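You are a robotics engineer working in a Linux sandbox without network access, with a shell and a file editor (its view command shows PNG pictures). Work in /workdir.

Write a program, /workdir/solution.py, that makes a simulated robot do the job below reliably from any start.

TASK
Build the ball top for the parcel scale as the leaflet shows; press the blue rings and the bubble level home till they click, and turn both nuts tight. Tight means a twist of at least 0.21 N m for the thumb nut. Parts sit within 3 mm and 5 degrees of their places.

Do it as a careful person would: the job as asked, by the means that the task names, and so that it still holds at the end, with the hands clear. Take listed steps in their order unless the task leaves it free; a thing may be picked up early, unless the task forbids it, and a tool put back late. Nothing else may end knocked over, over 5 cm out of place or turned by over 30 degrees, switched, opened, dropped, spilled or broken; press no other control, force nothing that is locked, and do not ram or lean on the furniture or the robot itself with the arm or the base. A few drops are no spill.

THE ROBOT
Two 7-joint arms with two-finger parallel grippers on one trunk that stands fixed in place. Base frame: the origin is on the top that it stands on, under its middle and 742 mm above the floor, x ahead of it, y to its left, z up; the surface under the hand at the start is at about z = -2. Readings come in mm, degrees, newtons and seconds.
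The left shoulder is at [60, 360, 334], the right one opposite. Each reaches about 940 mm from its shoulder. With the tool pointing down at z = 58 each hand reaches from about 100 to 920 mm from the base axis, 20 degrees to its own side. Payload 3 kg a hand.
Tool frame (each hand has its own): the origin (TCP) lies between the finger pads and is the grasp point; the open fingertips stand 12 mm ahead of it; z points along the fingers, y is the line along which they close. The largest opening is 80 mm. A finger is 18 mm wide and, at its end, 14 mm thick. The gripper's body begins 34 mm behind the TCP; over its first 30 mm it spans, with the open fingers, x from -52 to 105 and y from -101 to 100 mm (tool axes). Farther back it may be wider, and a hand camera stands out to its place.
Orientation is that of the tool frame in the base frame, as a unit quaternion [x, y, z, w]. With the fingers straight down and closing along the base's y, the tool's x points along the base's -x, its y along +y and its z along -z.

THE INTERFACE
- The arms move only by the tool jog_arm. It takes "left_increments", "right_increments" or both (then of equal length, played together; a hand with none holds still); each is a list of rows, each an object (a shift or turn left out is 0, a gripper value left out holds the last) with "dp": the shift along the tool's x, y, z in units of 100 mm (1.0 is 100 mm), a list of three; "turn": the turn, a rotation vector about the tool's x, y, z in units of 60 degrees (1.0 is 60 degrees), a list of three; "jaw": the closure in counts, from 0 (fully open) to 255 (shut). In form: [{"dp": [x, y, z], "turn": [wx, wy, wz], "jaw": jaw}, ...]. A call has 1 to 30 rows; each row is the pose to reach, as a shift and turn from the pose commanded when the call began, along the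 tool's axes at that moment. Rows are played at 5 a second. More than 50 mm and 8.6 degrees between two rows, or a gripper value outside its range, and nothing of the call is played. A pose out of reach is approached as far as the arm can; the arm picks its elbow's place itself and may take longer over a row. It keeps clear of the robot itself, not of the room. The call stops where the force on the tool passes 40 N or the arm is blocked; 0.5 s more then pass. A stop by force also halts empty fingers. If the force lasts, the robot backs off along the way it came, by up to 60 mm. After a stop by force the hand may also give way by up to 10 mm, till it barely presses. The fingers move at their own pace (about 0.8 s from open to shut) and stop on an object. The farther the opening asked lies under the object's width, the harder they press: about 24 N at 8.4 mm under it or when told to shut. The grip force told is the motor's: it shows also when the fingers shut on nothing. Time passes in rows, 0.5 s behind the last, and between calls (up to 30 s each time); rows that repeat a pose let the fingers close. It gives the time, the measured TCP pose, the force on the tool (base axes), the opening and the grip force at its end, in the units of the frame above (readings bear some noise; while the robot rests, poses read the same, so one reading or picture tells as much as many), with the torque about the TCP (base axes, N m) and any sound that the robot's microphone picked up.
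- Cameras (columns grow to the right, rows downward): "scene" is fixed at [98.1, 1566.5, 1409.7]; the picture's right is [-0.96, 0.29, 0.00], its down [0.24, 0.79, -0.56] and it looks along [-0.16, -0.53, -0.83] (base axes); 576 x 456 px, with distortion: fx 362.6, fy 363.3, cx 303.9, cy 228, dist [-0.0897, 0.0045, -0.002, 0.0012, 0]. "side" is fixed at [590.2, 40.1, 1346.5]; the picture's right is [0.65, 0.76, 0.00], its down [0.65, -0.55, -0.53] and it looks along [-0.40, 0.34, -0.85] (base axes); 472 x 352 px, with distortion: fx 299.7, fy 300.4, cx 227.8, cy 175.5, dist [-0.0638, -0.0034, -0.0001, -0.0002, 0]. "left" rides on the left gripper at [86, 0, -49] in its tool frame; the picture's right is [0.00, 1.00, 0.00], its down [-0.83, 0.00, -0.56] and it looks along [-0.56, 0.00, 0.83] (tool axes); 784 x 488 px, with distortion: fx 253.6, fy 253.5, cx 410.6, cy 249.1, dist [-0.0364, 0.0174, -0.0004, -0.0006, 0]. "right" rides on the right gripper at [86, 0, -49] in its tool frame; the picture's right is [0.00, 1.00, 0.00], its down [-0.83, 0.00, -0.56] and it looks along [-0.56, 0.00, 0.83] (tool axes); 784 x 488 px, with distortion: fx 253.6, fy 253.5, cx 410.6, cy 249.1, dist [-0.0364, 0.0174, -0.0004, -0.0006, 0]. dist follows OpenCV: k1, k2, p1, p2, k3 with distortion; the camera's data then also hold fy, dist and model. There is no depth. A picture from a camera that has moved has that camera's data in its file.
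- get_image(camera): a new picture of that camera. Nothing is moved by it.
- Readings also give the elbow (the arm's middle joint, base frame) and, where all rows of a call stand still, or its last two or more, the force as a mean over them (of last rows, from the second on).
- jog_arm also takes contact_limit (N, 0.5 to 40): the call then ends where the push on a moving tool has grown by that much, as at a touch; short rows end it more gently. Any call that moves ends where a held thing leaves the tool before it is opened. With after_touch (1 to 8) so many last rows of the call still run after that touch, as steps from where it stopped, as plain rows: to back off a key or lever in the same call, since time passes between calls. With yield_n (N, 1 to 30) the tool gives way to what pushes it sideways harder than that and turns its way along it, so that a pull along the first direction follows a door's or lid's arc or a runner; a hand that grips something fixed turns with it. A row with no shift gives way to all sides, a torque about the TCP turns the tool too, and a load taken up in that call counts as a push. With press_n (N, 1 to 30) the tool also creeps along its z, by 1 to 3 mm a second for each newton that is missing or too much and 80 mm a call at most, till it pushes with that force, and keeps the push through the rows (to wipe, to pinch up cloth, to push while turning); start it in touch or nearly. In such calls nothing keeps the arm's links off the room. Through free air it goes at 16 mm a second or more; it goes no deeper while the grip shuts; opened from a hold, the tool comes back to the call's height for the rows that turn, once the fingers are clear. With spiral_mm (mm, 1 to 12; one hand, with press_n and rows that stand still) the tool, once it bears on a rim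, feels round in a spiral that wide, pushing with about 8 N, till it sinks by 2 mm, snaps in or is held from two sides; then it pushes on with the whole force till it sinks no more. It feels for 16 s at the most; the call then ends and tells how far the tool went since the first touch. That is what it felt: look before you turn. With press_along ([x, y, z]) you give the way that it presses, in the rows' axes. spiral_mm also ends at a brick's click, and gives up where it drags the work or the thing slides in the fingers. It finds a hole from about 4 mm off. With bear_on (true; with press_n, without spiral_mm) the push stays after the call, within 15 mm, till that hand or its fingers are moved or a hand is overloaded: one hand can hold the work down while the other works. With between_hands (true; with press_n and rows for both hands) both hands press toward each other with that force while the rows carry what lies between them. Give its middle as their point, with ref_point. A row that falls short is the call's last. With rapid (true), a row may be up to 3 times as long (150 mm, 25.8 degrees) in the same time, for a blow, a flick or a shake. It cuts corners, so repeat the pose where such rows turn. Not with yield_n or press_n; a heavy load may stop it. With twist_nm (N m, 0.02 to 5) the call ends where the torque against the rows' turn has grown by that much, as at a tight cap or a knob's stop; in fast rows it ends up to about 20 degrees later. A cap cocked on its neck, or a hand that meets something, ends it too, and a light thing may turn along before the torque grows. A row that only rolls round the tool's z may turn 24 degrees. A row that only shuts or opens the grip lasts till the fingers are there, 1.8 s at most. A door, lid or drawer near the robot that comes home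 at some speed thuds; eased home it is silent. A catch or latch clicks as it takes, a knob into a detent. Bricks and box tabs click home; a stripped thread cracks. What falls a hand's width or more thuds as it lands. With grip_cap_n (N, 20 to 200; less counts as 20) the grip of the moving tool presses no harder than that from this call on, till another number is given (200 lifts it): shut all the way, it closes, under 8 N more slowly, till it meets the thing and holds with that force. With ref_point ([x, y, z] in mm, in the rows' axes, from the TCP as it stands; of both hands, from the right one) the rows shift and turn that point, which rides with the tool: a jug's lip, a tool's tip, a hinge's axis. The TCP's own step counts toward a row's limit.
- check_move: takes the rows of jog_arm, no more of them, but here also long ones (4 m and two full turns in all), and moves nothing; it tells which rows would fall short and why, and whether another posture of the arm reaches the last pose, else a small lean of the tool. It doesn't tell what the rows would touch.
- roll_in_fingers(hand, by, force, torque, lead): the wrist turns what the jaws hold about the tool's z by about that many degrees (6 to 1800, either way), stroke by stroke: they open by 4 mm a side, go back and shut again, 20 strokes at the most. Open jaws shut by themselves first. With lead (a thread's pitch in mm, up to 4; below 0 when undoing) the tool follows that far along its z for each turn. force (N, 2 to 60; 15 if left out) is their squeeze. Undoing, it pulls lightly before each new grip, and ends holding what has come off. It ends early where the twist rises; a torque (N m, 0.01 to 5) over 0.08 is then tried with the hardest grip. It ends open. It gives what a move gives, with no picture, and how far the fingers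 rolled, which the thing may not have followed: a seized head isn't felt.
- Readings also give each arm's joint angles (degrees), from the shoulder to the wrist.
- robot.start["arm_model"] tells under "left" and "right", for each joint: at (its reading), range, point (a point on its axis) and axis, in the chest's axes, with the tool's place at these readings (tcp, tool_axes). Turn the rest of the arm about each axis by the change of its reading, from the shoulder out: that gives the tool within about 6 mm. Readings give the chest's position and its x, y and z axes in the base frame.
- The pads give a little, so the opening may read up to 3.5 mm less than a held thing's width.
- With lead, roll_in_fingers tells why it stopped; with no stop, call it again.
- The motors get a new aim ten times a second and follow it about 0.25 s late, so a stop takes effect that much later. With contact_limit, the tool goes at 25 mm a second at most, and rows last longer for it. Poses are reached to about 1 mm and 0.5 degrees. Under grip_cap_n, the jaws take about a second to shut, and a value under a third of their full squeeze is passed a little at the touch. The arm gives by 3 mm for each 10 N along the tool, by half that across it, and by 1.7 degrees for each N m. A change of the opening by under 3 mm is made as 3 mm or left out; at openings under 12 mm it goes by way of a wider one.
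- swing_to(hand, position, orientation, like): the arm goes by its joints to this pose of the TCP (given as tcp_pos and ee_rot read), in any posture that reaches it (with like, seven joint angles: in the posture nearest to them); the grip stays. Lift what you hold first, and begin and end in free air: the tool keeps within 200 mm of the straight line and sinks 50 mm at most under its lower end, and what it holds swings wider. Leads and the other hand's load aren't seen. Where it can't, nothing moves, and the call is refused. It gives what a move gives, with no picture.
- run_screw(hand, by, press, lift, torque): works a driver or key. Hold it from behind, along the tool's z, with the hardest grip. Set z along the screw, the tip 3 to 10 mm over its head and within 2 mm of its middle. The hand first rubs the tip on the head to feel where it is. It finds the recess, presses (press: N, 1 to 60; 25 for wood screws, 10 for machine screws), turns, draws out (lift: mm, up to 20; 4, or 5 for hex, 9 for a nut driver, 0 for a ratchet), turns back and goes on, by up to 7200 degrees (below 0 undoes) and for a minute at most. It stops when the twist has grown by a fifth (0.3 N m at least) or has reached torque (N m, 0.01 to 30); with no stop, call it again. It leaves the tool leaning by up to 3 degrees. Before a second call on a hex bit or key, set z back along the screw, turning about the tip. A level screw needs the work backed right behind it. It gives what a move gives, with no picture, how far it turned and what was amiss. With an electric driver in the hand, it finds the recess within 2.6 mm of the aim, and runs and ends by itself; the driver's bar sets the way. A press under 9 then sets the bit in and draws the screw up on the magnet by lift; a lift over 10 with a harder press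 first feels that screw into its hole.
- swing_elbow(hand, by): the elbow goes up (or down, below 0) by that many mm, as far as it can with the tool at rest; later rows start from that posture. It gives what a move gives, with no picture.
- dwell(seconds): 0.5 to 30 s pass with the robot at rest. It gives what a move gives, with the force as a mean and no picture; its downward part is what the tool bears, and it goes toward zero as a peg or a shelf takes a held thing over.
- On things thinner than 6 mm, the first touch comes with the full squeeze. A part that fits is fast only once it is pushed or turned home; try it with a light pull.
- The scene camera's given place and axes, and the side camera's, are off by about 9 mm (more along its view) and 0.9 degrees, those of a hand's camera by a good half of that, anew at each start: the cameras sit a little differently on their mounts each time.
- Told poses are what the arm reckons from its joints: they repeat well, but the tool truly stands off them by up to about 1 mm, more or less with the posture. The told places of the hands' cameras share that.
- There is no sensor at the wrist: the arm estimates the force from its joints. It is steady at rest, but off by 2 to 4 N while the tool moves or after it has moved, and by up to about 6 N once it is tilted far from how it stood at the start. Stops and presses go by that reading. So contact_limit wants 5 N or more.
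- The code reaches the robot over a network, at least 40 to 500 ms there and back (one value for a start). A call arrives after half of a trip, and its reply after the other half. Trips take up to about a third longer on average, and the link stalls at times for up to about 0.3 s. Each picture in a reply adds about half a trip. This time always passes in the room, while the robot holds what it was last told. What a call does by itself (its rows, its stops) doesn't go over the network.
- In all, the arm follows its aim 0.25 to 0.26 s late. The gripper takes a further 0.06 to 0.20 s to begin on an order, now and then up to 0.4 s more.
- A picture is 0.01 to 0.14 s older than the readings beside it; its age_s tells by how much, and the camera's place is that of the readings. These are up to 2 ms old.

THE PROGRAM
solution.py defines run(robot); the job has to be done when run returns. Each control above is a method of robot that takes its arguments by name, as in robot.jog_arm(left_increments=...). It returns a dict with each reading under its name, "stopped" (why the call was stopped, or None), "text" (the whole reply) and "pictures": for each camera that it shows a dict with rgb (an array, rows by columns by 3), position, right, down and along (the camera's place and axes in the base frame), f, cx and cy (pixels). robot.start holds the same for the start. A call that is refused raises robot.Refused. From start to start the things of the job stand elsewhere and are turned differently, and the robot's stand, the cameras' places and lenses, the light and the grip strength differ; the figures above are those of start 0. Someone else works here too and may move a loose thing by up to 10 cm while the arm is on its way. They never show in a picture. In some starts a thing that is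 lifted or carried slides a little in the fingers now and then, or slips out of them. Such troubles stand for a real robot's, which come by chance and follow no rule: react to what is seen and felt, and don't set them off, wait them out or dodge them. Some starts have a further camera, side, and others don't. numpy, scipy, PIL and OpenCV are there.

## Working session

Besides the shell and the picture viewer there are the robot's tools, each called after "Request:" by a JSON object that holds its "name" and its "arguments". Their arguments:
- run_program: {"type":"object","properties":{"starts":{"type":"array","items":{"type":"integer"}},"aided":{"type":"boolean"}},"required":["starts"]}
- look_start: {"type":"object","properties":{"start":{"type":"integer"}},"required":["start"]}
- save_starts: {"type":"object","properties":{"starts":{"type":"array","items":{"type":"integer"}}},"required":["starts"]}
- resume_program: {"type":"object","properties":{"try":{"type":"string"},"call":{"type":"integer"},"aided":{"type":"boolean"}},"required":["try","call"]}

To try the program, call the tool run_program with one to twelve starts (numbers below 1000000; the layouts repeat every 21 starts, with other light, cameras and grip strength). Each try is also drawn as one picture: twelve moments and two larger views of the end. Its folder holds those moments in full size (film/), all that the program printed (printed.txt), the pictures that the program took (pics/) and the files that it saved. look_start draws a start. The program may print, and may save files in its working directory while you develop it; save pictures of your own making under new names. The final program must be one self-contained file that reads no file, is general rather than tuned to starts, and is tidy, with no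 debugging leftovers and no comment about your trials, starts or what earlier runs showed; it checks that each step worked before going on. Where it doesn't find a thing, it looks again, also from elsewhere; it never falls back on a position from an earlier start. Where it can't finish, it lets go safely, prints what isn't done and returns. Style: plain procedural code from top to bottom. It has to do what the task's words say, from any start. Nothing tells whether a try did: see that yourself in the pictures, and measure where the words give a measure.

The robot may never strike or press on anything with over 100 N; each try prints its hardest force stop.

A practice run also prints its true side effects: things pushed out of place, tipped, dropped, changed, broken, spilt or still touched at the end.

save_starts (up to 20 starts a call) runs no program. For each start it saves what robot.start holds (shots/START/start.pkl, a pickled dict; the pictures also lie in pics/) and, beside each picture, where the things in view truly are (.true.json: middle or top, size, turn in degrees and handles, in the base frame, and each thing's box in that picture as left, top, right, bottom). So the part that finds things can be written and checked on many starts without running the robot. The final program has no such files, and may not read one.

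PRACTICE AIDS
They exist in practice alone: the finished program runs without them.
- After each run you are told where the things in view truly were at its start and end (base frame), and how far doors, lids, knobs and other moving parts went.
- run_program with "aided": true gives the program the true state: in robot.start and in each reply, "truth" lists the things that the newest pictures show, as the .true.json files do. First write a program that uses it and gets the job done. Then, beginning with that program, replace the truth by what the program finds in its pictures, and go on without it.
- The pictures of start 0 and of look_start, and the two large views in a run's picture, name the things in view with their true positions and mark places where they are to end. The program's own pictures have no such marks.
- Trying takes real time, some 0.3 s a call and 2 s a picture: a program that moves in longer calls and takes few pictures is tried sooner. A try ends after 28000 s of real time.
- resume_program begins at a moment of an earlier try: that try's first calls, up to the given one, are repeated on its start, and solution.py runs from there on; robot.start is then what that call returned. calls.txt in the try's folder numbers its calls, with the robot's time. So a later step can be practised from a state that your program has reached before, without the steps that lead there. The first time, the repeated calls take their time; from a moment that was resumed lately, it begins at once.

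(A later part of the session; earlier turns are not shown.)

```bash
cd /workdir && cat src/00_head.py src/10_geometry.py src/20_planning.py
```

```text
"""Builds the ball top: cups, balls, rings, bubble level, stop bar and thumb nuts, in the leaflet's order.

Lengths are in mm, angles in degrees, places in the base frame unless a name says otherwise.
"""
from collections import namedtuple
from itertools import product
from types import SimpleNamespace

import cv2
import numpy as np
from scipy.optimize import least_squares
from scipy.spatial.transform import Rotation

UP = np.array([0.0, 0.0, 1.0])
TOOL_DOWN = np.diag([-1.0, 1.0, -1.0])

# The right arm as (link offset, joint offset, twist) per joint; the left arm is its mirror image.
LINKS = [(0, 334, 0), (0, 0, -90), (0, 316, 90), (82.5, 0, 90), (-82.5, 384, -90), (0, 0, 90), (88, 207, 90)]
JOINT_SIGN = np.array([1, 1, 1, -1, 1, -1, 1])
JOINT_ZERO = np.array([0, 0, 0, 0, 0, 180, 180])
JOINT_RANGE = np.array([[-164, -99, -164, 6, -164, -33, -209], [164, 99, 164, 174, 164, 179, 119]], float)
EASY_POSTURE = np.array([0, -10, 0, 130, 0, 50, -20], float)
BASE = np.array([60.0, 360.0, 0.0])
SIDE = {"left": 1, "right": -1}
OTHER = {"left": "right", "right": "left"}
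# Spheres that wrap an arm: (link, x, y, z in that link's frame, radius). Link 6 is the tool frame.
SPHERES = np.array([
    (0, 0, -75, 0, 62), (0, 0, -30, -20, 62), (0, 0, -35, -70, 60), (0, 0, -5, -120, 60), (0, 0, 0, -170, 60),
    (1, 0, 0, 75, 62), (1, 0, -20, 30, 62), (1, 0, -70, 35, 60), (1, 0, -120, 5, 60), (1, 0, -170, 0, 60),
    (2, 0, 0, -100, 60), (2, 30, 25, -50, 58), (2, 82, 60, 0, 57),
    (3, 0, 0, 0, 57), (3, 0, 0, 60, 57), (3, -50, 45, 25, 58), (3, -82, 95, 0, 60),
    (4, 0, 0, -220, 60), (4, 0, 50, -175, 50), (4, 0, 80, -125, 36), (4, 0, 90, -70, 38), (4, 0, 70, 0, 60),
    (5, 0, 0, 0, 54), (5, 85, -10, 0, 52), (5, 85, 35, 0, 54),
    (6, 0, 0, -135, 52), (6, 0, 55, -125, 36), (6, 0, -55, -125, 36), (6, 0, 72, -66, 40), (6, 0, -72, -66, 40),
    (6, 0, 25, -66, 42), (6, 0, -25, -66, 42), (6, 50, 0, -85, 28), (6, 90, 0, -62, 34), (6, -40, 0, -42, 28),
    (6, 0, 0, -15, 32)], float)
FIRST_WRIST_SPHERE, FIRST_HAND_SPHERE = 20, 25
# Spheres for the arms' bases and for the mast between them; the mast's are slimmer by the margin that it doesn't need.
FIXED_SPHERES = np.array(
    [(x, y, z, r) for y in (360, -360) for x, z, r in ((60, 35, 74), (60, 95, 68), (-20, 40, 85))]
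    + [(0, 0, 10, 40), (-130, 0, 890, 90)]
    + [(-15 - 0.24 * rise, 0, 100 + rise, 20) for rise in range(0, 800, 40)], float)
# The bases and the mast's foot in the height map: (x, y, half length, half width, rounding, top).
BODY_BLOCKS = [(60, 360, 0, 0, 82, 140), (60, -360, 0, 0, 82, 140), (0, 0, 0, 0, 64, 50), (0, 0, 0, 0, 50, 90),
               (-30, 0, 98, 20, 6, 105)]
# The robot takes no part of a hand into a cylinder of this size round each base.
GUARD_RADIUS, GUARD_TOP = 101.5, 170.0
SWING_MARGIN, JOG_MARGIN = 38.0, 16.0
CAMERA_IN_TOOL, CAMERA_SLANT = np.array([86.0, 0.0, -49.0]), 34.0
MOUNT_TURN = 0.5
# The edges of a wide open finger's dark block that the hand's camera sees, in the tool frame.
BLOCK_EDGES = [((6.9, 43, 11), (6.9, 49.5, 11)), ((-6.9, 42, -6.5), (-6.9, 47, -6.5)),
               ((6.9, 50.55, 10), (6.9, 50.55, -4.5))]
FINGERTIP, FINGER_POINTS = 12.0, 42
LIFT, HOVER = 80.0, 50.0

# Height maps of the bench.
CELL, MAP_CORNER, MAP_SHAPE = 3.0, np.array([-450.0, -900.0]), (600, 780)
MARGINS = (0, 3, 7, 14, 28)
# What each of the margins costs a plan when the fingers or the palm don't keep it.
COLLISION = 100.0
FINGER_CRAMP, PALM_CRAMP = [COLLISION, 2.8, 0.8, 0.3, 0.1], [COLLISION, 7, 3, 1.1, 0.4]
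TALLEST_THING, WALL_HEIGHT = 360.0, 3000.0
# Where the survey looks, as seen from the platter: ahead, to the left, and the camera's yaw and slant.
HIGH_SPOTS = [(240 + 45 * (-1) ** k, 480 - 120 * k, 8 * k - 32, 26) for k in range(9)]
LOW_SPOTS = ([(-130 - 45 * (-1) ** k, 105 * k - 315, 36 - 12 * k, 4) for k in range(7)] + [(-40, 370, -20, 12)]
             + [(120 - 45 * (-1) ** k, 360 - 103 * k, 0, 16) for k in range(8)])
GAP_SPOTS = [(190, 330, -50, 12), (270, 270, -75, 12)]
HIGH_SURVEY, LOW_SURVEY = 560.0, 330.0

# The platter, in its own frame; heights count from the bench.
PLATTER_HALF, PLATTER_TOP, STUD_TOP = np.array([120.0, 85.0]), 30.0, 67.0
CUP_HOLES = [(-80, 20), (80, 20), (0, -8), (-80, -52), (80, -52)]
LEVEL_HOLE, BAR_SPOT = (0, -63), (0, 70)
STUDS = [(-90, 70), (90, 70)]
HANDLES, WEB_OPENING = [((0, -8), (-80, -52)), ((0, -8), (80, -52))], 77.0
CUP_HOLE_RADIUS, LEVEL_HOLE_RADIUS = 15.35, 10.5

# The parts. One with a length can only be gripped across it. A part is gripped at the height grip over its base, and
# then the opening reads width. Its base first meets the platter or what is on it at the height entry, and ends at the
# height seat; it can be set in with the hand pitched up to lean. Rims are circles (radius, height, half), of which the
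# near half shows (1), the far half (-1) or all (0).
Kind = namedtuple("Kind", "length radius height width grip spots entry seat lean rims pitches",
                  defaults=([], 0, 0, -1, [], (0, 12, -12, 24, -24, -33, 36, -36, 46, 53, 60)))
KINDS = {
    "cup": Kind(length=0, radius=19.0, height=32.0, width=31.0, grip=37.5, spots=CUP_HOLES, entry=30.0, seat=10.0,
                lean=24, rims=[(12.75, 31.4, 0), (15.7, 31.9, -1), (14.75, 2.2, 1)]),
    "ball": Kind(length=0, radius=12.5, height=25.0, width=23.5, grip=17.5, spots=CUP_HOLES, entry=42.0, seat=25.5,
                 lean=24),
    "ring": Kind(length=0, radius=20.0, height=11.5, width=38.6, grip=15.5, spots=CUP_HOLES, entry=44.0, seat=33.0,
                 lean=12, rims=[(11.3, 11.5, 0), (18.7, 11.3, -1), (19.9, 0.1, 1)]),
    "level": Kind(length=0, radius=10.0, height=20.0, width=18.8, grip=25.0, spots=[LEVEL_HOLE], entry=30.0, seat=20.0,
                  lean=12, rims=[(7.6, 19.8, 0), (9.6, 19.7, -1), (9.7, 0.8, 1)]),
    "bar": Kind(length=220.0, radius=10.0, height=26.0, width=19.6, grip=22.0, spots=[BAR_SPOT], entry=67.0, seat=30.0,
                lean=24),
    "nut": Kind(length=0, radius=14.5, height=16.0, width=28.0, grip=18.0, spots=STUDS, entry=67.0, seat=56.0,
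                lean=0, rims=[(3.1, 16, 0), (13.9, 15.3, -1), (14.05, 5.7, 1)]),
    "upturned cup": Kind(length=0, radius=19.0, height=32.0, width=28.2, grip=37.5,
                         rims=[(13, 32, 0), (19, 12, 1), (19, 9, 1), (15, 12, 1)]),
    "upturned ring": Kind(length=0, radius=20.0, height=11.5, width=38.6, grip=15.5,
                          rims=[(19.9, 11.5, -1), (19.3, 1, 1), (11.3, 1, 0)]),
    "upturned nut": Kind(length=0, radius=14.5, height=16.0, width=28.0, grip=15.5,
                         rims=[(3.75, 16, 0), (8.5, 16, 0), (14, 0.5, 1)]),
    "upturned level": Kind(length=0, radius=10.0, height=20.0, width=18.8, grip=22.0,
                           rims=[(9.7, 20, -1), (9.7, 0.3, 1)]),
    "fallen cup": Kind(length=48.0, radius=19.0, height=38.0, width=37.0, grip=17.0, pitches=(-24, -33, 36, 46, 0)),
    "fallen nut": Kind(length=32.0, radius=14.5, height=27.0, width=28.0, grip=16.0, pitches=(-12, -24, 24, 36, 46, 0)),
    "fallen level": Kind(length=30.0, radius=10.0, height=20.0, width=18.8, grip=16.0, pitches=(-33, 46, 0)),
    "fallen bar": Kind(length=220.0, radius=13.0, height=20.0, width=25.6, grip=17.0, pitches=(0, -12, -24, -33))}
# A stray part lies any way up. It is gripped wherever there is room and put on a free patch, where it settles.
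STRAYS = {"stray " + kind: Kind(length=0, radius=radius, height=2 * radius, width=0.0, grip=15.5)
          for kind, radius in (("cup", 22.0), ("ball", 13.0), ("ring", 21.0), ("level", 13.0), ("nut", 15.0))}
KINDS.update(STRAYS)
# Round parts that can lie on their side: their pose then, with the top toward x, and their cylinders (radius, from, to).
LYING = {"fallen cup": (np.array([-23.4, 0, 14, 0, 77]), [(15, 0, 20), (19, 20, 23), (16, 23, 32), (12.75, 32, 32)]),
         "fallen nut": (np.array([-11.5, 0, 6.1, 0, 46]), [(8.5, 0, 5.7), (14.05, 5.7, 15.5), (3.1, 16, 16)]),
         "fallen level": (np.array([-15, 0, 9.7, 0, 90]), [(9.7, 0, 20)])}
STREAKS = {"fallen cup": [-30, -10, 10, 30], "fallen nut": [], "fallen level": [-50, -40, -30, 30, 40, 50]}
# The shapes that are looked for, in this order, and the others that may be mistaken for them.
UPRIGHT = ("bar", "ring", "level", "nut", "cup", "ball")
TUMBLED = ("fallen cup", "upturned nut", "fallen nut", "fallen level")
LOOKALIKES = {"cup": "upturned cup", "nut": "fallen nut", "upturned nut": "fallen nut", "fallen nut": "nut",
              "fallen level": "upturned level"}
# The shapes that are scored by their contour alone.
FIT_GAINS = {"bar": 1.0, "fallen bar": 1.0, "fallen cup": 3.6, "fallen level": 2.2}
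BAR_HALF, BAR_HOLE = 110.0, 90.0
CLICKING, STANDING_CUPS, FLAT_RINGS = ("ring", "level"), ("cup", "upturned cup"), ("ring", "upturned ring")
LEAST_SCORE, CLEAR_SCORE, LEAST_FALLEN_SCORE = 0.5, 0.7, 0.8
GLINT_HEIGHT, WHOLE_BENCH = 18.7, 680.0
NUT_OPENING, TIGHT = 38.0, 0.21


class Unfinished(Exception):
    """A step can't be done; the text says which."""


# ---------------------------------------------------------------- geometry and kinematics

def unit(v):
    v = np.asarray(v, float)
    return v / (np.linalg.norm(v, axis=-1, keepdims=True) + 1e-12)


def turn(vector):
    """The rotation matrix of a rotation vector."""
    return Rotation.from_rotvec(vector, degrees=True).as_matrix()


def turn_vector(matrix):
    return Rotation.from_matrix(matrix).as_rotvec(degrees=True)


def tool_axes(yaw, pitch=0.0):
    """Fingers down, the camera facing along yaw; a positive pitch makes the camera look more steeply."""
    return turn([0, 0, yaw]) @ turn([0, pitch, 0]) @ TOOL_DOWN


def heading(v):
    return np.degrees(np.arctan2(v[1], v[0]))


def shoulder(hand):
    return BASE * [1, SIDE[hand], 1]


def link_frames(hand, joints):
    """Origins (n, 7, 3) and axes (n, 7, 3, 3) of the links; the last link is the tool."""
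    angles = np.radians(np.atleast_2d(joints) * JOINT_SIGN + JOINT_ZERO) * -SIDE[hand]
    cos, sin = np.cos(angles)[..., None], np.sin(angles)[..., None]
    x, y, z = np.eye(3)[:, None] * np.ones((len(angles), 1))
    origin, origins, axes = shoulder(hand), [], []
    for i, (offset, length, twist) in enumerate(LINKS):
        if twist:
            way = np.sign(twist) * -SIDE[hand]
            y, z = way * z, -way * y
        origin = origin + offset * x + length * z
        x, y = cos[:, i] * x + sin[:, i] * y, cos[:, i] * y - sin[:, i] * x
        origins.append(origin)
        axes.append(np.stack([x, y, z], -1))
    return np.stack(origins, 1), np.stack(axes, 1)


def solve_joints(hand, joints, places, axes, steps, ease=0.0):
    """Damped inverse kinematics for many poses at once; ease draws the joints away from their ends."""
    joints = np.array(np.atleast_2d(joints), float)
    low, high = JOINT_RANGE[0] + 1.5, JOINT_RANGE[1] - 1.5
    for step in range(steps + 1):
        origins, frames = link_frames(hand, joints)
        twist = np.radians(turn_vector(axes @ frames[:, 6].transpose(0, 2, 1)))
        error = np.hstack([(places - origins[:, 6]) / 300, twist])
        if step == steps:
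            break
        spin = frames[..., 2] * (JOINT_SIGN * -SIDE[hand])[:, None]
        effect = np.concatenate([np.cross(spin, origins[:, 6:] - origins) / 300, spin], 2)
        drift = np.zeros_like(joints)
        if step < steps - 6:
            push = np.clip(low + 20 - joints, 0, None) - np.clip(joints - high + 20, 0, None)
            drift = ease * np.radians(push + (EASY_POSTURE - joints) * [0, 0.1, 0.3, 0, 0.1, 0, 0])
        wanted = error - np.einsum("njk,nj->nk", effect, drift)
        normal = effect.transpose(0, 2, 1) @ effect + 3e-4 * np.eye(6)
        change = np.degrees(drift + (effect @ np.linalg.solve(normal, wanted[..., None]))[..., 0])
        change /= np.maximum(np.abs(change).max(1, keepdims=True) / 20, 1)
        joints = np.clip(joints + change, low, high)
    return joints, np.linalg.norm(error, axis=1) < 0.001


def arm_spheres(hand, origins, frames):
    link, local = SPHERES[:, 0].astype(int), SPHERES[:, 1:4] * [1, -SIDE[hand], 1]
    return origins[:, link] + (frames[:, link] @ local[..., None])[..., 0]


# ---------------------------------------------------------------- clearance and planning

def cells(points):
    index = np.rint((np.asarray(points)[..., :2] - MAP_CORNER) / CELL).astype(int)
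    return np.clip(index[..., 0], 0, MAP_SHAPE[0] - 1), np.clip(index[..., 1], 0, MAP_SHAPE[1] - 1)


def map_points():
    return MAP_CORNER + CELL * np.stack(np.indices(MAP_SHAPE), -1)


def grow(heights, radius):
    reach = np.arange(-int(radius / CELL + 0.5), int(radius / CELL + 0.5) + 1) * CELL
    return cv2.dilate(heights, (np.hypot(*np.meshgrid(reach, reach)) <= radius + CELL / 2).astype(np.uint8))


def set_obstacles(w, heights):
    """Keeps a height map, grown by each of the margins for the hand, and for the arm's slim and thick links."""
    heights = heights.astype(np.float32)
    w.hand_maps = [grow(heights, margin) for margin in MARGINS]
    w.arm_map = np.maximum(grow(heights, 40) + 62, [grow(heights, radius) + 35 for radius in (55, 66)])


def hand_outline(opening):
    """Points on the underside and the flanks of the hand, in the tool frame."""
    finger = [(0, 12), (7, 12), (14, 12), (14, 0), (15, -10), (21, -22), (28, -34)]
    camera = [(42, -76), (57, -70), (72, -54), (80, -47), (89, -41), (99, -56), (110, -72)]
    points = [(x, s * (opening / 2 + y), z) for s in (1, -1) for x in (-9, 0, 9) for y, z in finger]
    points += [(x, y, -34) for x in (-16, -5, 5, 16) for y in np.linspace(-90, 90, 17)]
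    points += [(x, y, -52) for x in (-22, 22) for y in np.linspace(-92, 92, 25)]
    points += [(x, y, z) for x in (-13, -4, 4, 13) for y in (-101, 101) for z in (-50, -90)]
    points += [(x, y, -90) for x in (-26, 26) for y in (-90, -65, -40, 40, 65, 90)]
    points += [(x, y, z) for y in (-13, -4, 4, 13) for x, z in camera]
    points += [(x, y, -40) for x in (-28, -40, -51) for y in (-15, -5, 5, 15)]
    return np.array(points, float)


def intrusions(w, places, axes, outline, below):
    """For each margin and each tool pose, how many points of the outline come nearer than that to a thing.

    The share below of each margin also counts downward.
    """
    points = places[:, None] + outline @ axes.transpose(0, 2, 1)
    index, height = cells(points), points[..., 2] - w.bench
    return np.array([(height - below * margin <= grown[index]).sum(1) for margin, grown in zip(MARGINS, w.hand_maps)])


def hand_room(w, places, axes, outline, below=0.7):
    """For each tool pose, how many of the margins the outline keeps from all things; 0 is a collision."""
    return (intrusions(w, places, axes, outline, below) == 0).sum(0)


def sphere_gap(centres, radii, others, other_radii):
    square = (centres ** 2).sum(-1)[..., None] + (others ** 2).sum(-1)[..., None, :]
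    distance = np.sqrt(np.maximum(square - 2 * centres @ np.swapaxes(others, -1, -2), 0))
    return (distance - radii[:, None] - other_radii).min((-1, -2))


def arm_gap(w, hand, joints, other_joints, margin=SWING_MARGIN):
    """For each posture, the least gap from the arm to the room and, beyond the margin, to the robot's other parts."""
    centres, radii = arm_spheres(hand, *link_frames(hand, joints)), SPHERES[:, 4]
    other = arm_spheres(OTHER[hand], *link_frames(OTHER[hand], other_joints))[0]
    wrist, palm = FIRST_WRIST_SPHERE, FIRST_HAND_SPHERE
    links, thick = centres[:, 10:palm + 1], np.int8(radii[10:palm + 1] > 55)
    return np.min([sphere_gap(centres[:, wrist:], radii[wrist:], centres[:, :10], radii[:10]) - margin,
                   sphere_gap(centres[:, palm:], radii[palm:], centres[:, 10:19], radii[10:19]),
                   sphere_gap(centres[:, 10:], radii[10:], FIXED_SPHERES[:, :3], FIXED_SPHERES[:, 3]) - margin,
                   sphere_gap(centres[:, 10:], radii[10:], other, radii) - margin,
                   (links[..., 2] - w.bench - w.arm_map[(thick, *cells(links))]).min(1)], 0)


def joints_of(w, hand):
    return np.array(w.reading[hand + "_joint angles"], float)


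def pose_of(w, hand):
    return np.array(w.reading[hand + "_tcp_pos"], float), Rotation.from_quat(w.reading[hand + "_ee_rot"]).as_matrix()


def rest_posture(w, hand):
    """The hand drawn in high over its own shoulder; it is turned inward only on purpose, or for want of room.

    A hand that holds something stays put.
    """
    if len(w.load[hand]):
        return joints_of(w, hand)
    inmost = 0 if w.wall and w.wall[1] - w.wall[0] @ shoulder(hand)[:2] > 450 else 60
    bearing = w.rest_inward or np.clip(-SIDE[hand] * heading(pose_of(w, hand)[0] - shoulder(hand)), -90, inmost)
    return np.array([bearing, -45.0, 0.0, 105.0, 0.0, 120.0, 0.0])


def find_postures(w, hand, places, axes, seeds=14):
    """Clear postures for tool poses; gives the index of each one's pose, and its joints."""
    index = np.repeat(np.arange(len(places)), seeds)
    start = EASY_POSTURE + w.random.uniform(-1, 1, (len(index), 7)) * [0, 40, 90, 30, 160, 40, 0]
    start[::seeds] = EASY_POSTURE
    start[:, 0] = -SIDE[hand] * heading((places[index] - shoulder(hand)).T) - start[:, 2]
    roll = start[:, 0] + start[:, 2] - start[:, 4] + SIDE[hand] * heading(-axes[index, :, 0].T)
    start[:, 6] = (roll + 225) % 360 - 225
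    start[1::seeds] = joints_of(w, hand)
    joints, good = solve_joints(hand, start, places[index], axes[index], 45, ease=0.3)
    good &= arm_gap(w, hand, joints, rest_posture(w, OTHER[hand]), JOG_MARGIN) > 2
    return index[good], joints[good]


def rate_postures(w, hand, low, retreat=(), stay=0.0):
    """The postures after the tool has gone through the retreat, and how awkward each is; infinite if barred.

    The longer the stay, the worse is a tightly folded arm, since jogging lets it drift to its joints' ends.
    """
    (origins, frames), resting = link_frames(hand, low), rest_posture(w, OTHER[hand])
    high, gap, good = low, np.inf, np.ones(len(low), bool)
    for shift in retreat:
        gap = np.minimum(gap, arm_gap(w, hand, high, resting, JOG_MARGIN))
        high, reached = solve_joints(hand, high, origins[:, 6] + shift, frames[:, 6], 4)
        good &= reached
    gap = np.minimum(gap, arm_gap(w, hand, high, resting))
    spare = np.minimum(np.minimum(low, high) - JOINT_RANGE[0], JOINT_RANGE[1] - np.maximum(low, high))
    bend = np.minimum(low, high)[:, 3]
    good &= (gap > 2) & (spare.min(1) > 2) & (bend > 36) & (np.abs(high - low).max(1) < 50)
    for posture in w.dead_ends[hand]:
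        good &= np.abs(high - posture).max(1) > 25
    folded = np.clip(low[:, 3] - 163, 0, None) / 2 + np.clip(np.abs(low[:, 4]) - 60, 0, None) / 16
    cost = (np.clip(1 - spare / [20, 20, 20, 8, 20, 12, 25], 0, 1).sum(1) + np.clip(1 - gap / 30, 0, 1)
            + stay * folded + np.clip((55 - bend) / 20, 0, 1) + np.abs(high - low).max(1) / 100
            + np.abs(high[:, [2, 4]]).sum(1) / 120 + np.abs(high - joints_of(w, hand)).max(1) / 300)
    return high, np.where(good, cost, np.inf)


def retreats(w, rise, roundabout):
    """Ways out from a pose, each as its cost, how high it goes straight up and where it then ends."""
    yield 0, rise, rise * UP
    for factor, off_wall in product((2, 3.5), (0, 30)) if roundabout else ():
        yield factor - 1 + off_wall / 100, factor * rise, np.append(-off_wall * w.wall[0], factor * rise)
    for aside in circle(rise * UP, 80, 8)[:, 0] if roundabout else ():
        yield 6, rise / 2, aside


def guard_depth(places, axes, opening):
    """For each tool pose, how far the hand reaches into the zone that the robot keeps free round its bases."""
    x, y, z = (places[:, None] + hand_outline(opening) @ np.swapaxes(axes, -1, -2)).T
    return GUARD_RADIUS - np.where(z < GUARD_TOP, np.hypot(x - BASE[0], np.abs(y) - BASE[1]), np.inf).min(0)


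def cramp(w, places, axes, opening):
    """For each tool pose, what the lack of room round the hand costs; after dead ends the bases get a wider berth."""
    fingers, palm = np.split(hand_outline(opening), [FINGER_POINTS])
    counts = np.vstack([intrusions(w, places, axes, fingers, 0), intrusions(w, places, axes, palm, 0.3)])
    depth = guard_depth(places, axes, opening) + 2 * min(sum(map(len, w.dead_ends.values())), 3)
    guard = COLLISION * (depth > 0) + 1.5 * np.maximum(depth + 2, 0)
    return (FINGER_CRAMP + PALM_CRAMP) @ ((counts > 0) + counts / 100) + guard


def best_pose(w, hand, places, axes, costs, opening, rise, roundabout=False, unwound=0.0):
    """The cheapest of some tool poses that has room for the hand, a posture for the arm and a way out; or None.

    With unwound, postures are preferred from which the wrist can go on turning clockwise.
    """
    costs, best = costs + cramp(w, places, axes, opening), None
    order = np.argsort(costs)[:np.sum(costs < COLLISION)]
    order = order[np.linalg.norm(places[order] - 207 * axes[order, :, 2] - shoulder(hand) - 334 * UP, axis=1) < 815]
    for batch in (order[k:k + 36] for k in range(0, min(len(order), 360), 36)):
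        if best and best.cost < costs[batch[0]] + 0.5:
            break
        index, low = find_postures(w, hand, places[batch], axes[batch])
        index = batch[index]
        for extra, lift, out in retreats(w, rise, roundabout) if len(index) else ():
            if best and best.cost < costs[index].min() + extra + 0.5:
                break
            upward, onward = np.linspace(0, lift * UP, int(3 + lift / 40))[1:], np.linspace(lift * UP, out, 5)[1:]
            retreat = np.vstack([upward, onward]) if extra else upward
            high, cost = rate_postures(w, hand, low, retreat, 0.4 if roundabout else 1 + unwound)
            cost += costs[index] + extra + unwound * (JOINT_RANGE[1, 6] - SIDE[hand] * high[:, 6]) / 100
            cost += 4 * cramp(w, places[index] + out, axes[index], opening)
            for shift in onward if extra else ():
                cost[cramp(w, places[index] + shift, axes[index], opening) > 14] = np.inf
            if cost.min() < (best.cost if best else np.inf):
                k = index[cost.argmin()]
                best = SimpleNamespace(hand=hand, index=k, place=places[k], axes=axes[k], opening=opening,
                                       joints=high[cost.argmin()], lift=lift, out=out, cost=cost.min())
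    return best


def way_cost(w, hand, stops, outline, ends):
    """The cost of swinging through some postures on a way between two ends; infinite if something is in the way."""
    sweeps = np.abs(np.diff(stops, axis=0)).max(1)
    legs = [ends] + [np.linspace(a, b, int(sweep) + 3) for a, b, sweep in zip(stops, stops[1:], sweeps)]
    joints = np.vstack(legs)
    origins, frames = link_frames(hand, joints)
    room = hand_room(w, origins[:, 6], frames[:, 6], outline)
    at_ends = np.abs(joints[:, None] - ends).max(2) < 8
    if not room[1] or (room < np.where(at_ends, np.minimum(room[:2], 3), 4).min(1)).any():
        return np.inf
    gap, heights = arm_gap(w, hand, joints, joints_of(w, OTHER[hand])), origins[:, 6, 2]
    if gap.min() < min(10, *gap[:2] - 1) or heights.max() > max(600, *heights[:2]) + 50:
        return np.inf
    for track in np.split(origins[:, 6], np.cumsum([len(leg) for leg in legs]))[1:-1]:
        astray = np.linalg.norm(track - np.linspace(track[0], track[-1], len(track)), axis=1).max()
        if astray > 180 or track[:, 2].min() < track[[0, -1], 2].min() - 40:
            return np.inf
    return sweeps.sum() / 100 + 0.5 * len(stops) + heights.max() / 100 + 2 * np.mean(room < 5)


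def search_way(w, hand, ends, outline):
    """Grows trees of clear swings from both ends till they meet; gives the postures to swing through, or None."""
    def clear(first, second):
        return np.isfinite(way_cost(w, hand, np.array([first, second]), outline, ends))

    trees, paths = [[ends[:1]], [ends[1:]]], [None, None]
    for count in range(1200):
        target = ends[0] + w.random.random(7) * (ends[1] - ends[0])
        target[1:6] += w.random.random() * (EASY_POSTURE - target)[1:6]
        target = np.clip(target + w.random.normal(0, 25, 7), JOINT_RANGE[0] + 5, JOINT_RANGE[1] - 5)
        for side in (count % 2, 1 - count % 2):
            path = min(trees[side], key=lambda branch: np.linalg.norm(branch[-1] - target))
            for stop in np.linspace(path[-1], target, int(np.abs(target - path[-1]).max() / 15) + 2)[1:]:
                if not clear(path[-1], stop):
                    break
                path = np.vstack([path, stop])
                trees[side].append(path)
            target, paths[side] = path[-1], path
        if np.allclose(paths[0][-1], paths[1][-1]):
            way, kept = np.vstack([paths[0][:-1], paths[1][::-1]]), [0]
            while kept[-1] < len(way) - 1:
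                onward = range(len(way) - 1, kept[-1], -1)
                kept.append(next((k for k in onward if clear(way[kept[-1]], way[k])), onward[-1]))
            return way[kept[1:]]
    return None


def find_way(w, hand, goal, outline, detour=False):
    """Postures to swing through to reach the goal: straight, over raised poses or by a detour; or None."""
    ends = np.array([joints_of(w, hand), goal])
    if not detour and np.isfinite(way_cost(w, hand, ends, outline, ends)):
        return ends[1:]
    between = np.array([ends[0], ends.mean(0), ends[1]])
    origins, frames = link_frames(hand, between)
    ways, raised = [], [between]
    for rise in (35, 80, 160, 260):
        lifted = solve_joints(hand, raised[-1], origins[:, 6] + rise * UP, frames[:, 6], 12)[0]
        raised.append(lifted)
        ways += [lifted[pick] for pick in ([0], [1], [2], [0, 2], [0, 1, 2]) if not detour]
    for spread in (0, 8, 16, 30):
        for _ in range(50 if spread else 0):
            lifted = raised[w.random.integers(1, len(raised))].copy()
            lifted[1, 1:6] += w.random.random() * (EASY_POSTURE - lifted[1])[1:6]
            lifted[1] = np.clip(lifted[1] + w.random.normal(0, spread, 7), JOINT_RANGE[0] + 5, JOINT_RANGE[1] - 5)
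            ways.append(lifted[[w.random.random() < 0.5, True, w.random.random() < 0.5]])
        costs = [way_cost(w, hand, np.vstack([ends[:1], way, ends[1:]]), outline, ends) for way in ways]
        if np.isfinite(costs).any():
            return np.vstack([ways[int(np.argmin(costs))], ends[1:]])
    return search_way(w, hand, ends, outline)
```

```bash
cd /workdir && cat src/30_motion.py src/40_camera.py src/50_platter.py
```

```text
# ---------------------------------------------------------------- motion

def jaw_counts(opening):
    return int(np.clip(round(255 * (1 - opening / 80)), 0, 255))


def play(w, hand, rows, **options):
    """Plays rows, keeps track of the commanded pose and tells whether they all ran."""
    place, axes = w.aim[hand]
    w.reading = w.robot.jog_arm(**{hand + "_increments": rows}, **options)
    w.clicked |= any(sound in str(w.reading.get("heard")) for sound in ("snap", "click"))
    whole = not w.reading["stopped"] and "out of reach" not in w.reading["text"]
    shift = axes @ np.array(rows[-1].get("dp", (0, 0, 0))) * 100
    if whole and "press_n" not in options:
        w.aim[hand] = place + shift, axes @ turn(np.array(rows[-1].get("turn", (0, 0, 0))) * 60)
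    elif "on the row's line" in w.reading["text"] and "twist_nm" not in options:
        w.aim[hand] = place + unit(shift) * (unit(shift) @ (pose_of(w, hand)[0] - place)), axes
    else:
        w.aim[hand] = pose_of(w, hand)
    return whole


def move(w, hand, place, axes=None, speed=150.0, opening=None, **options):
    """Goes straight to a pose, at a speed in mm a second."""
    while True:
        start, start_axes = w.aim[hand]
        shift = start_axes.T @ (place - start)
        twist = np.zeros(3) if axes is None else turn_vector(start_axes.T @ axes)
        count = int(max(np.linalg.norm(shift) * 5 / speed, np.linalg.norm(twist) / 8)) + 1
        rows = [{"dp": (shift * k / count / 100).tolist(), "turn": (twist * k / count / 60).tolist()}
                for k in range(1, min(count, 30) + 1)]
        if opening is not None:
            rows[0]["jaw"] = jaw_counts(opening)
        whole = play(w, hand, rows, **options)
        if count <= 30 or not whole:
            return whole


def shift_by(w, hand, shift, **options):
    return move(w, hand, w.aim[hand][0] + shift, **options)


def steer(w, hand, place, axes, **options):
    """Like move, but makes up for how far the tool now stands off its commanded pose."""
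    (aimed, aimed_axes), (told, told_axes) = w.aim[hand], pose_of(w, hand)
    return move(w, hand, place + aimed - told, aimed_axes @ told_axes.T @ axes, **options)


def set_opening(w, hand, opening):
    play(w, hand, [{"jaw": jaw_counts(opening)}])
    return w.reading[hand + "_opening"]


def swing_leg(w, hand, joints, splits=3):
    """Swings straight to a posture, in shorter legs if the robot refuses; tells whether the tool got there."""
    origins, frames = link_frames(hand, joints)
    try:
        w.reading = w.robot.swing_to(hand=hand, position=origins[0, 6].tolist(), like=joints.tolist(),
                                     orientation=Rotation.from_matrix(frames[0, 6]).as_quat().tolist())
    except w.robot.Refused:
        halves = (joints_of(w, hand) + joints) / 2, joints
        return splits > 0 and all(swing_leg(w, hand, stop, splits - 1) for stop in halves)
    w.aim[hand] = pose_of(w, hand) if w.reading["stopped"] else (origins[0, 6], frames[0, 6])
    return not w.reading["stopped"]


def short_legs(w, hand, way, outline):
    """Cuts the legs of a way that pass near tall things into short ones, from which the arm can't stray far."""
    stops = []
    for start, end in zip([joints_of(w, hand), *way], way):
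        origins, frames = link_frames(hand, np.linspace(start, end, 20))
        points = origins[:, 6:] + outline @ frames[:, 6].transpose(0, 2, 1)
        near = (w.arm_map[1][cells(points)] > np.maximum(points[..., 2] - w.bench, 200)).any()
        stops.extend(np.linspace(start, end, 2 + near * int(np.abs(end - start).max() / 30))[1:])
    return stops


def swing(w, hand, goal):
    """Swings the arm, with whatever it holds, to a posture; tells whether it got there."""
    for attempt in range(4):
        outline = np.vstack([hand_outline(w.reading[hand + "_opening"]), w.load[hand]])
        way = find_way(w, hand, goal, outline, detour=attempt > 1)
        if way is None:
            break
        way = short_legs(w, hand, way, outline)
        for stop, joints in enumerate(way, 1):
            if not swing_leg(w, hand, joints):
                break
            if stop == len(way):
                return True
            planned, taken = link_frames(hand, [joints, joints_of(w, hand)])[0]
            if np.abs(planned - taken).max() > 60:
                break
        if w.reading["stopped"]:
            break
    w.dead_ends[hand].append(goal)
    return False


def park(w, hand):
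    posture = rest_posture(w, hand)
    return np.abs(joints_of(w, hand) - posture).max() < 15 or swing(w, hand, posture)


def look_at(w, hand, spot, height, yaw, slant=12.0):
    """Takes a picture of a spot on the bench from that height, facing about along yaw; None if out of reach."""
    options = [(yaw + a, s) for a in (0, 20, -20, 45, -45, 80, -80, 125, -125, 180) for s in (slant, 0, 22, 36)]
    axes = np.array([tool_axes(y, CAMERA_SLANT - 8 - s) for y, s in options])
    sight = np.array([turn([0, 0, y]) @ [np.tan(np.radians(s)), 0, -1] for y, s in options])
    places = np.array([spot[0], spot[1], w.bench]) - height * sight - axes @ CAMERA_IN_TOOL
    usable = np.flatnonzero(hand_room(w, places, axes, np.vstack([hand_outline(80), w.load[hand]])) >= 4)
    if not len(usable):
        return None
    index, joints = find_postures(w, hand, places[usable], axes[usable], seeds=6)
    cost = rate_postures(w, hand, joints)[1]
    cost += (np.abs(np.array(options) - [yaw, slant]) @ [1 / 30, 1 / 12])[usable[index]]
    for k in np.argsort(cost)[:min(4, np.isfinite(cost).sum())]:
        if swing(w, hand, joints[k]):
            return take_picture(w, hand)
    return None


# ---------------------------------------------------------------- cameras

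def take_picture(w, hand):
    return make_view(w, hand, w.robot.get_image(camera=hand)["pictures"][hand])


def told_camera(picture):
    axes = np.array([picture["right"], picture["down"], picture["along"]]).T
    return np.array(picture["position"], float), Rotation.from_matrix(axes).as_matrix()


def told_bracket(w, hand):
    """The camera's place and axes in the tool frame, as the robot tells them."""
    (place, axes), (tcp, tool) = told_camera(w.reading["pictures"][hand]), pose_of(w, hand)
    return (place - tcp) @ tool, tool.T @ axes


def make_view(w, hand, picture):
    """An undistorted, colour-balanced picture with its camera's data."""
    (place, axes), (offset, slant) = told_camera(picture), w.bracket[hand]
    lens = np.array([[picture["f"], 0, picture["cx"]], [0, picture.get("fy", picture["f"]), picture["cy"]], [0, 0, 1]])
    view = SimpleNamespace(hand=hand, tool=(place - axes @ slant.T @ offset, axes @ slant.T), bracket=(offset, slant),
                           mount=w.mount[hand], lens=lens, joints=joints_of(w, hand),
                           opening=w.reading[hand + "_opening"])
    rgb = np.asarray(picture["rgb"])[..., :3].astype(np.float32)
    source = cv2.initUndistortRectifyMap(lens, np.array(picture.get("dist", np.zeros(5)), float), None, lens,
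                                         rgb.shape[1::-1], cv2.CV_32FC2)[0]
    rgb = sample(cv2.GaussianBlur(rgb, (0, 0), 0.7), source, cv2.INTER_CUBIC)
    inside = sample(np.ones(rgb.shape[:2]), source, cv2.INTER_NEAREST)
    view.inside = cv2.erode(np.uint8(inside), np.ones((7, 7)), borderValue=0)
    mask_robot(view)
    view.clear = clear_sight(w, view, w.tall, 50)
    seen = rgb[::4, ::4][view.clear[::4, ::4] >= min(view.clear.mean() > 0.05, 1)] + 1
    bright = seen[seen.sum(1) >= np.median(seen.sum(1))]
    cast = np.median(bright / bright.mean(1, keepdims=True), 0)
    view.rgb = np.float16(np.maximum(rgb, 0) * np.float32(135 / np.median(bright) / cast))
    return view


def coarse_rays(view):
    """The directions in which every fourth pixel looks."""
    rows, columns = np.indices(view.inside.shape)[:, 2::4, 2::4]
    return unit(np.stack([columns, rows, 0 * rows + 1], -1) @ (camera_pose(view)[1] @ np.linalg.inv(view.lens)).T)


def without(mask, hidden):
    return mask * (cv2.resize(hidden.astype(np.float32), mask.shape[::-1]) == 0)


def mask_robot(view):
    """Marks the pixels that the fingers, the palm and the arm cover."""
    slack, view.uncovered = 1.5 if view.mount.any() else 7.0, view.inside.copy()
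    blocks = [[(17 + slack, y, z) for y in (-110, 110) for z in (-33 + slack, -50)]]
    for side in (1, -1):
        for section in ([(1, 14, 12), (1, 15, -11)], [(6, 15, -9), (10, 29, -34)]):
            blocks.append([(x, side * (view.opening / 2 + y), z + slack) for x in (-10, 10)
                           for inner, outer, z in section for y in (inner - slack, outer + slack)])
    for block in blocks:
        corners = project(view, view.tool[0] + np.array(block) @ view.tool[1].T)
        cv2.fillConvexPoly(view.uncovered, cv2.convexHull(np.rint(corners).astype(np.int32)), 0)
    spheres = arm_spheres(view.hand, *link_frames(view.hand, view.joints))[0] - camera_pose(view)[0]
    grazing = np.sqrt(np.maximum((spheres ** 2).sum(1) - (SPHERES[:, 4] + 8) ** 2, 0))
    view.uncovered = without(view.uncovered, (coarse_rays(view) @ spheres.T > grazing)[..., :FIRST_WRIST_SPHERE].any(2))


def clear_sight(w, view, heights, lowest):
    """The pixels whose sight reaches down to a height without meeting the things of a height map."""
    eye, rays = camera_pose(view)[0], coarse_rays(view)
    run, hidden = rays[..., :2] / np.maximum(-rays[..., 2:], 0.05), rays[..., 2] > -0.1
    for height in np.arange(lowest, min(eye[2] - w.bench, heights.max()), 10):
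        hidden |= heights[cells(eye[:2] + run * (eye[2] - w.bench - height))] > height
    return without(view.uncovered, hidden)


def camera_pose(view, mount=None):
    """The camera's true place and axes: the told ones, corrected by the mount's shift and its turn about the TCP."""
    mount = view.mount if mount is None else mount
    axes = view.tool[1] @ turn(mount[3:])
    return view.tool[0] + view.tool[1] @ mount[:3] + axes @ view.bracket[0], axes @ view.bracket[1]


def project(view, points, mount=None):
    place, axes = camera_pose(view, mount)
    rays = (points - place) @ axes @ view.lens.T
    return rays[..., :2] / np.maximum(rays[..., 2:], 1e-3)


def sample(image, pixels, interpolation=cv2.INTER_LINEAR):
    """The image's values at a two-dimensional array of pixels; 0 outside."""
    return cv2.remap(np.float32(image), np.float32(pixels), None, interpolation)


def warp(image, matrix, size):
    return cv2.warpPerspective(np.float32(image), matrix, size, flags=cv2.WARP_INVERSE_MAP | cv2.INTER_LINEAR)


def make_chart(middle, reach, step):
    """A square grid over the bench; rows run along x and columns along y."""
    ticks = np.arange(-round(reach / step), round(reach / step) + 1) * step
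    return SimpleNamespace(points=middle[:2] + np.stack(np.meshgrid(ticks, ticks, indexing="ij"), -1), step=step)


def flatten(view, chart, z, image=None):
    """The picture, or an image made from it, laid flat on a chart at height z, and how well it shows each cell."""
    place, axes = camera_pose(view)
    corner = np.append(chart.points[0, 0], z) - place
    matrix = view.lens @ axes.T @ np.array([[0, chart.step, 0], [chart.step, 0, 0], corner]).T
    layers = view.rgb if image is None else image, view.clear
    rgb, clear = (warp(layer, matrix, chart.points.shape[:2]) for layer in layers)
    ticks = np.arange(len(rgb)) * chart.step
    square = (corner[0] + ticks)[:, None] ** 2 + (corner[1] + ticks) ** 2 + corner[2] ** 2
    return rgb, (cv2.erode(clear, np.ones((3, 3))) > 0.99) * ((300 * corner[2] / square) ** 2).astype(np.float32)


def edge_field(rgb, faintest):
    """Edges as complex numbers: the size is up to 1, the angle is twice that of the edge's normal."""
    slope = cv2.Sobel(rgb, -1, 0, 1, scale=1 / 8) + 1j * cv2.Sobel(rgb, -1, 1, 0, scale=1 / 8)
    field = (slope * slope).sum(-1) / 3
    return field / (np.abs(field) + faintest ** 2)


def as_planes(numbers):
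    return np.stack([numbers.real, numbers.imag], -1).astype(np.float32)


def blend(views, chart, z, faintest=2.5):
    """The mean colour and mean edges of several pictures; only what lies at height z comes out sharp."""
    colour = edges = 0
    total = 1e-6
    for view in views:
        rgb, weight = flatten(view, chart, z)
        colour, total = colour + rgb * weight[..., None], total + weight
        edges = edges + edge_field(rgb, faintest) * weight
    return colour / total[..., None], edges / total, total


def circle_score(edges, chart, radius):
    """For each cell, how much of a circle round it runs along edges, up to 1."""
    offsets = make_chart(np.zeros(2), radius + 2 * chart.step, chart.step).points @ [1, 1j]
    band = np.exp(-((np.abs(offsets) - radius) / (0.8 * chart.step)) ** 2)
    kernel = band / band.sum() * np.exp(2j * np.angle(offsets))
    return cv2.filter2D(edges.real.copy(), -1, kernel.real) + cv2.filter2D(edges.imag.copy(), -1, kernel.imag)


def band_mean(values, chart, inner, outer):
    """For each cell, the mean of the values between two radii round it."""
    distance = np.linalg.norm(make_chart(np.zeros(2), outer + chart.step, chart.step).points, axis=2)
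    band = ((distance >= inner) & (distance <= outer)).astype(np.float32)
    return cv2.filter2D(values.astype(np.float32), -1, band / band.sum())


def peaks(score, chart, apart, count):
    """The best maxima of a score that lie well apart, as places and values."""
    score, points, places, values = score.copy(), chart.points[:len(score), :len(score)], [], []
    for _ in range(count):
        best = np.unravel_index(score.argmax(), score.shape)
        window = tuple(slice(max(k - int(apart / chart.step), 0), k + int(apart / chart.step) + 1) for k in best)
        places.append(points[window][score[window] >= score[best] - 0.03].mean(0))
        values.append(score[best])
        score[window] = -1
    return np.array(places), np.array(values)


def circle(middle, radius, count=40):
    """Points on a level circle, each with its tangent."""
    angle = np.arange(count) * 2 * np.pi / count
    cos, sin = np.cos(angle), np.sin(angle)
    return np.stack([middle + radius * np.c_[cos, sin, 0 * cos], np.c_[-sin, cos, 0 * cos]], 1)


def line(start, end, count):
    """Points on a straight edge, each with its tangent."""
    points = np.linspace(start, end, 2 * count + 1)[1::2]
    return np.stack([points, np.broadcast_to(unit(np.subtract(end, start)), points.shape)], 1)


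def rectangle(half, z, counts):
    corners = np.c_[np.multiply(half, [(1, 1), (-1, 1), (-1, -1), (1, -1)]), np.full(4, z)]
    return np.vstack([line(corners[i - 1], corners[i], counts[1 - i % 2]) for i in range(4)])


def facing(contour, eye):
    """How squarely the upright wall at each point of a level contour faces the eye; below 0 it faces away."""
    return (unit(eye - contour[:, 0]) * np.cross(contour[:, 1], UP)).sum(1)


def pose_axes(pose):
    """The axes of a thing's pose (x, y, z, yaw, tilt)."""
    return turn([0, 0, pose[3]]) @ turn([0, pose[4], 0])


def placed(contour, pose):
    return contour @ pose_axes(pose).T + [pose[:3], np.zeros(3)]


def eye_of(view, pose):
    """Where the camera is in a thing's own frame."""
    return (camera_pose(view)[0] - pose[:3]) @ pose_axes(pose)


def find_edges(view, contour, reach):
    """For each point of a contour, the nearest clear edge across it: its pixel, its normal and a weight."""
    pixels = project(view, contour[:, 0])
    along = unit(project(view, contour[:, 0] + 0.1 * contour[:, 1]) - pixels)
    across, steps = along[:, ::-1] * [-1, 1], np.arange(-reach - 1, reach + 1.1, 0.5)
    probes = pixels[:, None] + steps[:, None] * across[:, None]
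    rgb = np.float32(view.rgb)
    profile = sum(sample(rgb, probes + k * along[:, None], cv2.INTER_CUBIC) for k in (-1, 0, 1)) / 3
    slope = np.sqrt(((profile[:, 2:] - profile[:, :-2]) ** 2).mean(2))
    before, here, after, steps = slope[:, :-2], slope[:, 1:-1], slope[:, 2:], steps[2:-2]
    best = np.argmax(here * np.exp(-0.5 * (steps / reach) ** 2) * (here >= before) * (here >= after), 1)
    before, here, after = (a[np.arange(len(best)), best] for a in (before, here, after))
    offset = steps[best] + 0.25 * np.clip((before - after) / (before - 2 * here + after - 1e-6), -1, 1)
    seen = sample(view.clear, probes).min(1) > 0.99
    weight = seen * (here >= np.maximum(before, after)) * np.clip((here - 1.2) / 4, 0, 1)
    return SimpleNamespace(pixels=pixels + offset[:, None] * across, across=across, weight=weight, seen=seen,
                           offset=offset, reach=reach)


def misfit(view, points, edges, mount=None):
    """How far the points lie off their edges, in pixels, with the far ones played down."""
    off, scale = ((project(view, points, mount) - edges.pixels) * edges.across).sum(1), max(edges.reach / 6, 0.4)
    return edges.weight * scale * np.sign(off) * np.sqrt(np.log1p((off / scale) ** 2))


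def fit_pose(views, contour_of, pose, spread, reaches, calibrate=False):
    """Fits a thing's pose, known to about spread, to the edges in pictures; with calibrate, their mount's turn too.

    Gives the pose and the share of the thing's contour that then lies on edges.
    """
    mount, start = views[0].mount, np.concatenate([pose, np.zeros(3 * calibrate)])
    guess = np.concatenate([pose, mount[3:]])[:len(start)]
    spread = np.concatenate([spread, [MOUNT_TURN] * 3])[:len(start)]

    def errors(x):
        tried = np.concatenate([mount[:3], x[5:]]) if calibrate else None
        return np.concatenate([misfit(view, placed(contour, x)[:, 0], found, tried)
                               for view, contour, found in zip(views, contours, edges)] + [2 * (x - start) / spread])

    for reach in reaches:
        contours = [contour_of(eye_of(view, guess)) for view in views]
        edges = [find_edges(view, placed(contour, guess), reach) for view, contour in zip(views, contours)]
        guess = least_squares(errors, guess, max_nfev=20).x
        if calibrate:
            mount[3:] = guess[5:]
    edges = [find_edges(view, placed(contour, guess), 2) for view, contour in zip(views, contours)]
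    met = sum(((found.weight > 0.1) & (np.abs(found.offset) < 1)).sum() for found in edges)
    return guess[:5], met / max(sum(found.seen.sum() for found in edges), 0.2 * len(contours[0]))


def best_shift(views, contour_of, pose, shifts, spread):
    """The pose, of those shifted so, whose contour runs best along the pictures' edges, and how well it does."""
    score = -0.05 * np.log1p(((shifts / spread) ** 2).sum(1))
    for view in views:
        points, tangents = placed(contour_of(eye_of(view, pose)), pose).transpose(1, 0, 2)
        along = unit(project(view, points + 0.1 * tangents) - project(view, points)) @ [1j, 1]
        edges = as_planes(edge_field(np.float32(view.rgb), 3.0) * view.clear)
        met = [(sample(edges, project(view, points + batch[:, None])) * as_planes(-along ** 2)).sum(2).mean(1)
               for batch in np.array_split(shifts, len(shifts) // 3000 + 1)]
        score += np.concatenate(met) / len(views)
    return np.concatenate([pose[:3] + shifts[score.argmax()], pose[3:]]), score.max()


def shift_grid(*reaches, step=0.5):
    return np.stack(np.meshgrid(*(np.arange(-r, r + step / 2, step) for r in reaches)), -1).reshape(-1, 3)


def measure_mount(views):
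    """Finds the camera's shift on its mount from the dark blocks of the wide open fingers."""
    blocks = np.vstack([line(*np.multiply(edge, (1, side, 1)), 7) for edge in BLOCK_EDGES for side in (1, -1)])
    rgb = np.median([view.rgb for view in views[::len(views) // 12 + 1]], 0)
    steady = SimpleNamespace(**{**vars(views[0]), "tool": (np.zeros(3), np.eye(3)), "clear": views[0].inside})
    steady.rgb, shifts = np.clip(rgb, 45, 80), shift_grid(12, 12, 22, step=1) @ steady.bracket[1].T
    pose = best_shift([steady], lambda eye: blocks, np.zeros(5), shifts, 20)[0]
    steady.rgb = rgb
    steady.mount[:3] -= fit_pose([steady], lambda eye: blocks, pose, (9, 9, 9, 0.01, 0.01), (4, 2, 2))[0][:3]
    for view in views:
        mask_robot(view)


# ---------------------------------------------------------------- the platter

def on_platter(w, spot, height=PLATTER_TOP):
    """The place of a spot of the platter, at a height over the bench."""
    return w.platter[:3] + pose_axes(w.platter) @ [spot[0], spot[1], height - PLATTER_TOP]


def seat_pose(w, kind, spot):
    return np.array([*on_platter(w, spot, KINDS[kind].seat), w.platter[3], 0])


def platter_footprint(w, points, margin):
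    return (np.abs((points - w.platter[:2]) @ pose_axes(w.platter)[:2, :2]) < PLATTER_HALF + margin).all(-1)


def platter_contour(w, eye):
    """The edges of the platter and of what is built into it that show from the eye, in its own frame.

    An edge of its top is left out where the side below it shows as a mere sliver.
    """
    top, foot = (rectangle(PLATTER_HALF, z, (40, 40)) for z in (0, -PLATTER_TOP))
    pieces = [top[np.abs(facing(top, eye) - 0.1) > 0.1], foot[facing(foot, eye) > 0.1][::3]]
    for spot in set(CUP_HOLES + [LEVEL_HOLE]) - {part.spot for part in w.built}:
        pieces.append(circle((*spot, 0), LEVEL_HOLE_RADIUS if spot == LEVEL_HOLE else CUP_HOLE_RADIUS, 30))
    uppermost = {part.spot: part.kind for part in w.built if part.kind != "ball"}
    things = [(kind, np.array([*spot, KINDS[kind].seat - PLATTER_TOP, 0, 0])) for spot, kind in uppermost.items()]
    for kind, pose in things:
        own = part_contour(kind, eye - pose[:3])
        free = np.hypot(*own[:, 0, :2].T) > 12 if kind == "ring" else own[:, 0, 2] + pose[2] > -1
        pieces.append(placed(own[free], pose))
    contour = np.vstack(pieces)
    for kind, pose in things:
        rise = pose[2] + KINDS[kind].height * np.array([[1], [0.7], [0.4]]) - contour[:, 0, 2]
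        passes = contour[:, 0] + (eye - contour[:, 0]) * (rise / (eye[2] - contour[:, 0, 2]))[..., None]
        contour = contour[~(footprint(kind, pose, passes[..., :2]) & (rise > 2)).any(0)]
    return contour


def fit_platter(w, views, pose, spread, calibrate=False):
    return fit_pose(views, lambda eye: platter_contour(w, eye), pose, spread, (10, 6, 3, 2), calibrate)


def spot_platter(w, view, least_share=0.75, height_spread=20):
    """Looks all over a picture for the platter's edges and holes; gives its pose or None."""
    chart, height = make_chart(camera_pose(view)[0], 600, 3.0), w.bench + PLATTER_TOP
    contour = platter_contour(w, 900 * UP)
    edges, found = cv2.GaussianBlur(as_planes(blend([view], chart, height)[1]), (0, 0), 1), []
    for yaw in range(0, 360, 3):
        points, tangents = (placed(contour, (0, 0, 0, yaw, 0)) @ [1, 1j, 0]).T
        pattern = np.zeros((101, 101), complex)
        np.add.at(pattern, tuple(np.rint(as_planes(points) / chart.step + 50).astype(int).T), -tangents ** 2)
        (place,), (score,) = peaks(cv2.matchTemplate(edges, as_planes(pattern), cv2.TM_CCORR), chart, 9, 1)
        found.append((score, *(place + 50 * chart.step), height, yaw, 0))
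    fits = [fit_platter(w, [view], np.array(pose), (20, 20, height_spread, 20, 0.001))
            for _, *pose in sorted(found)[-10:]]
    pose, share = max(fits, key=lambda fit: fit[1])
    return pose if share > least_share and abs(pose[2] - height) < 1.5 * height_spread else None
```

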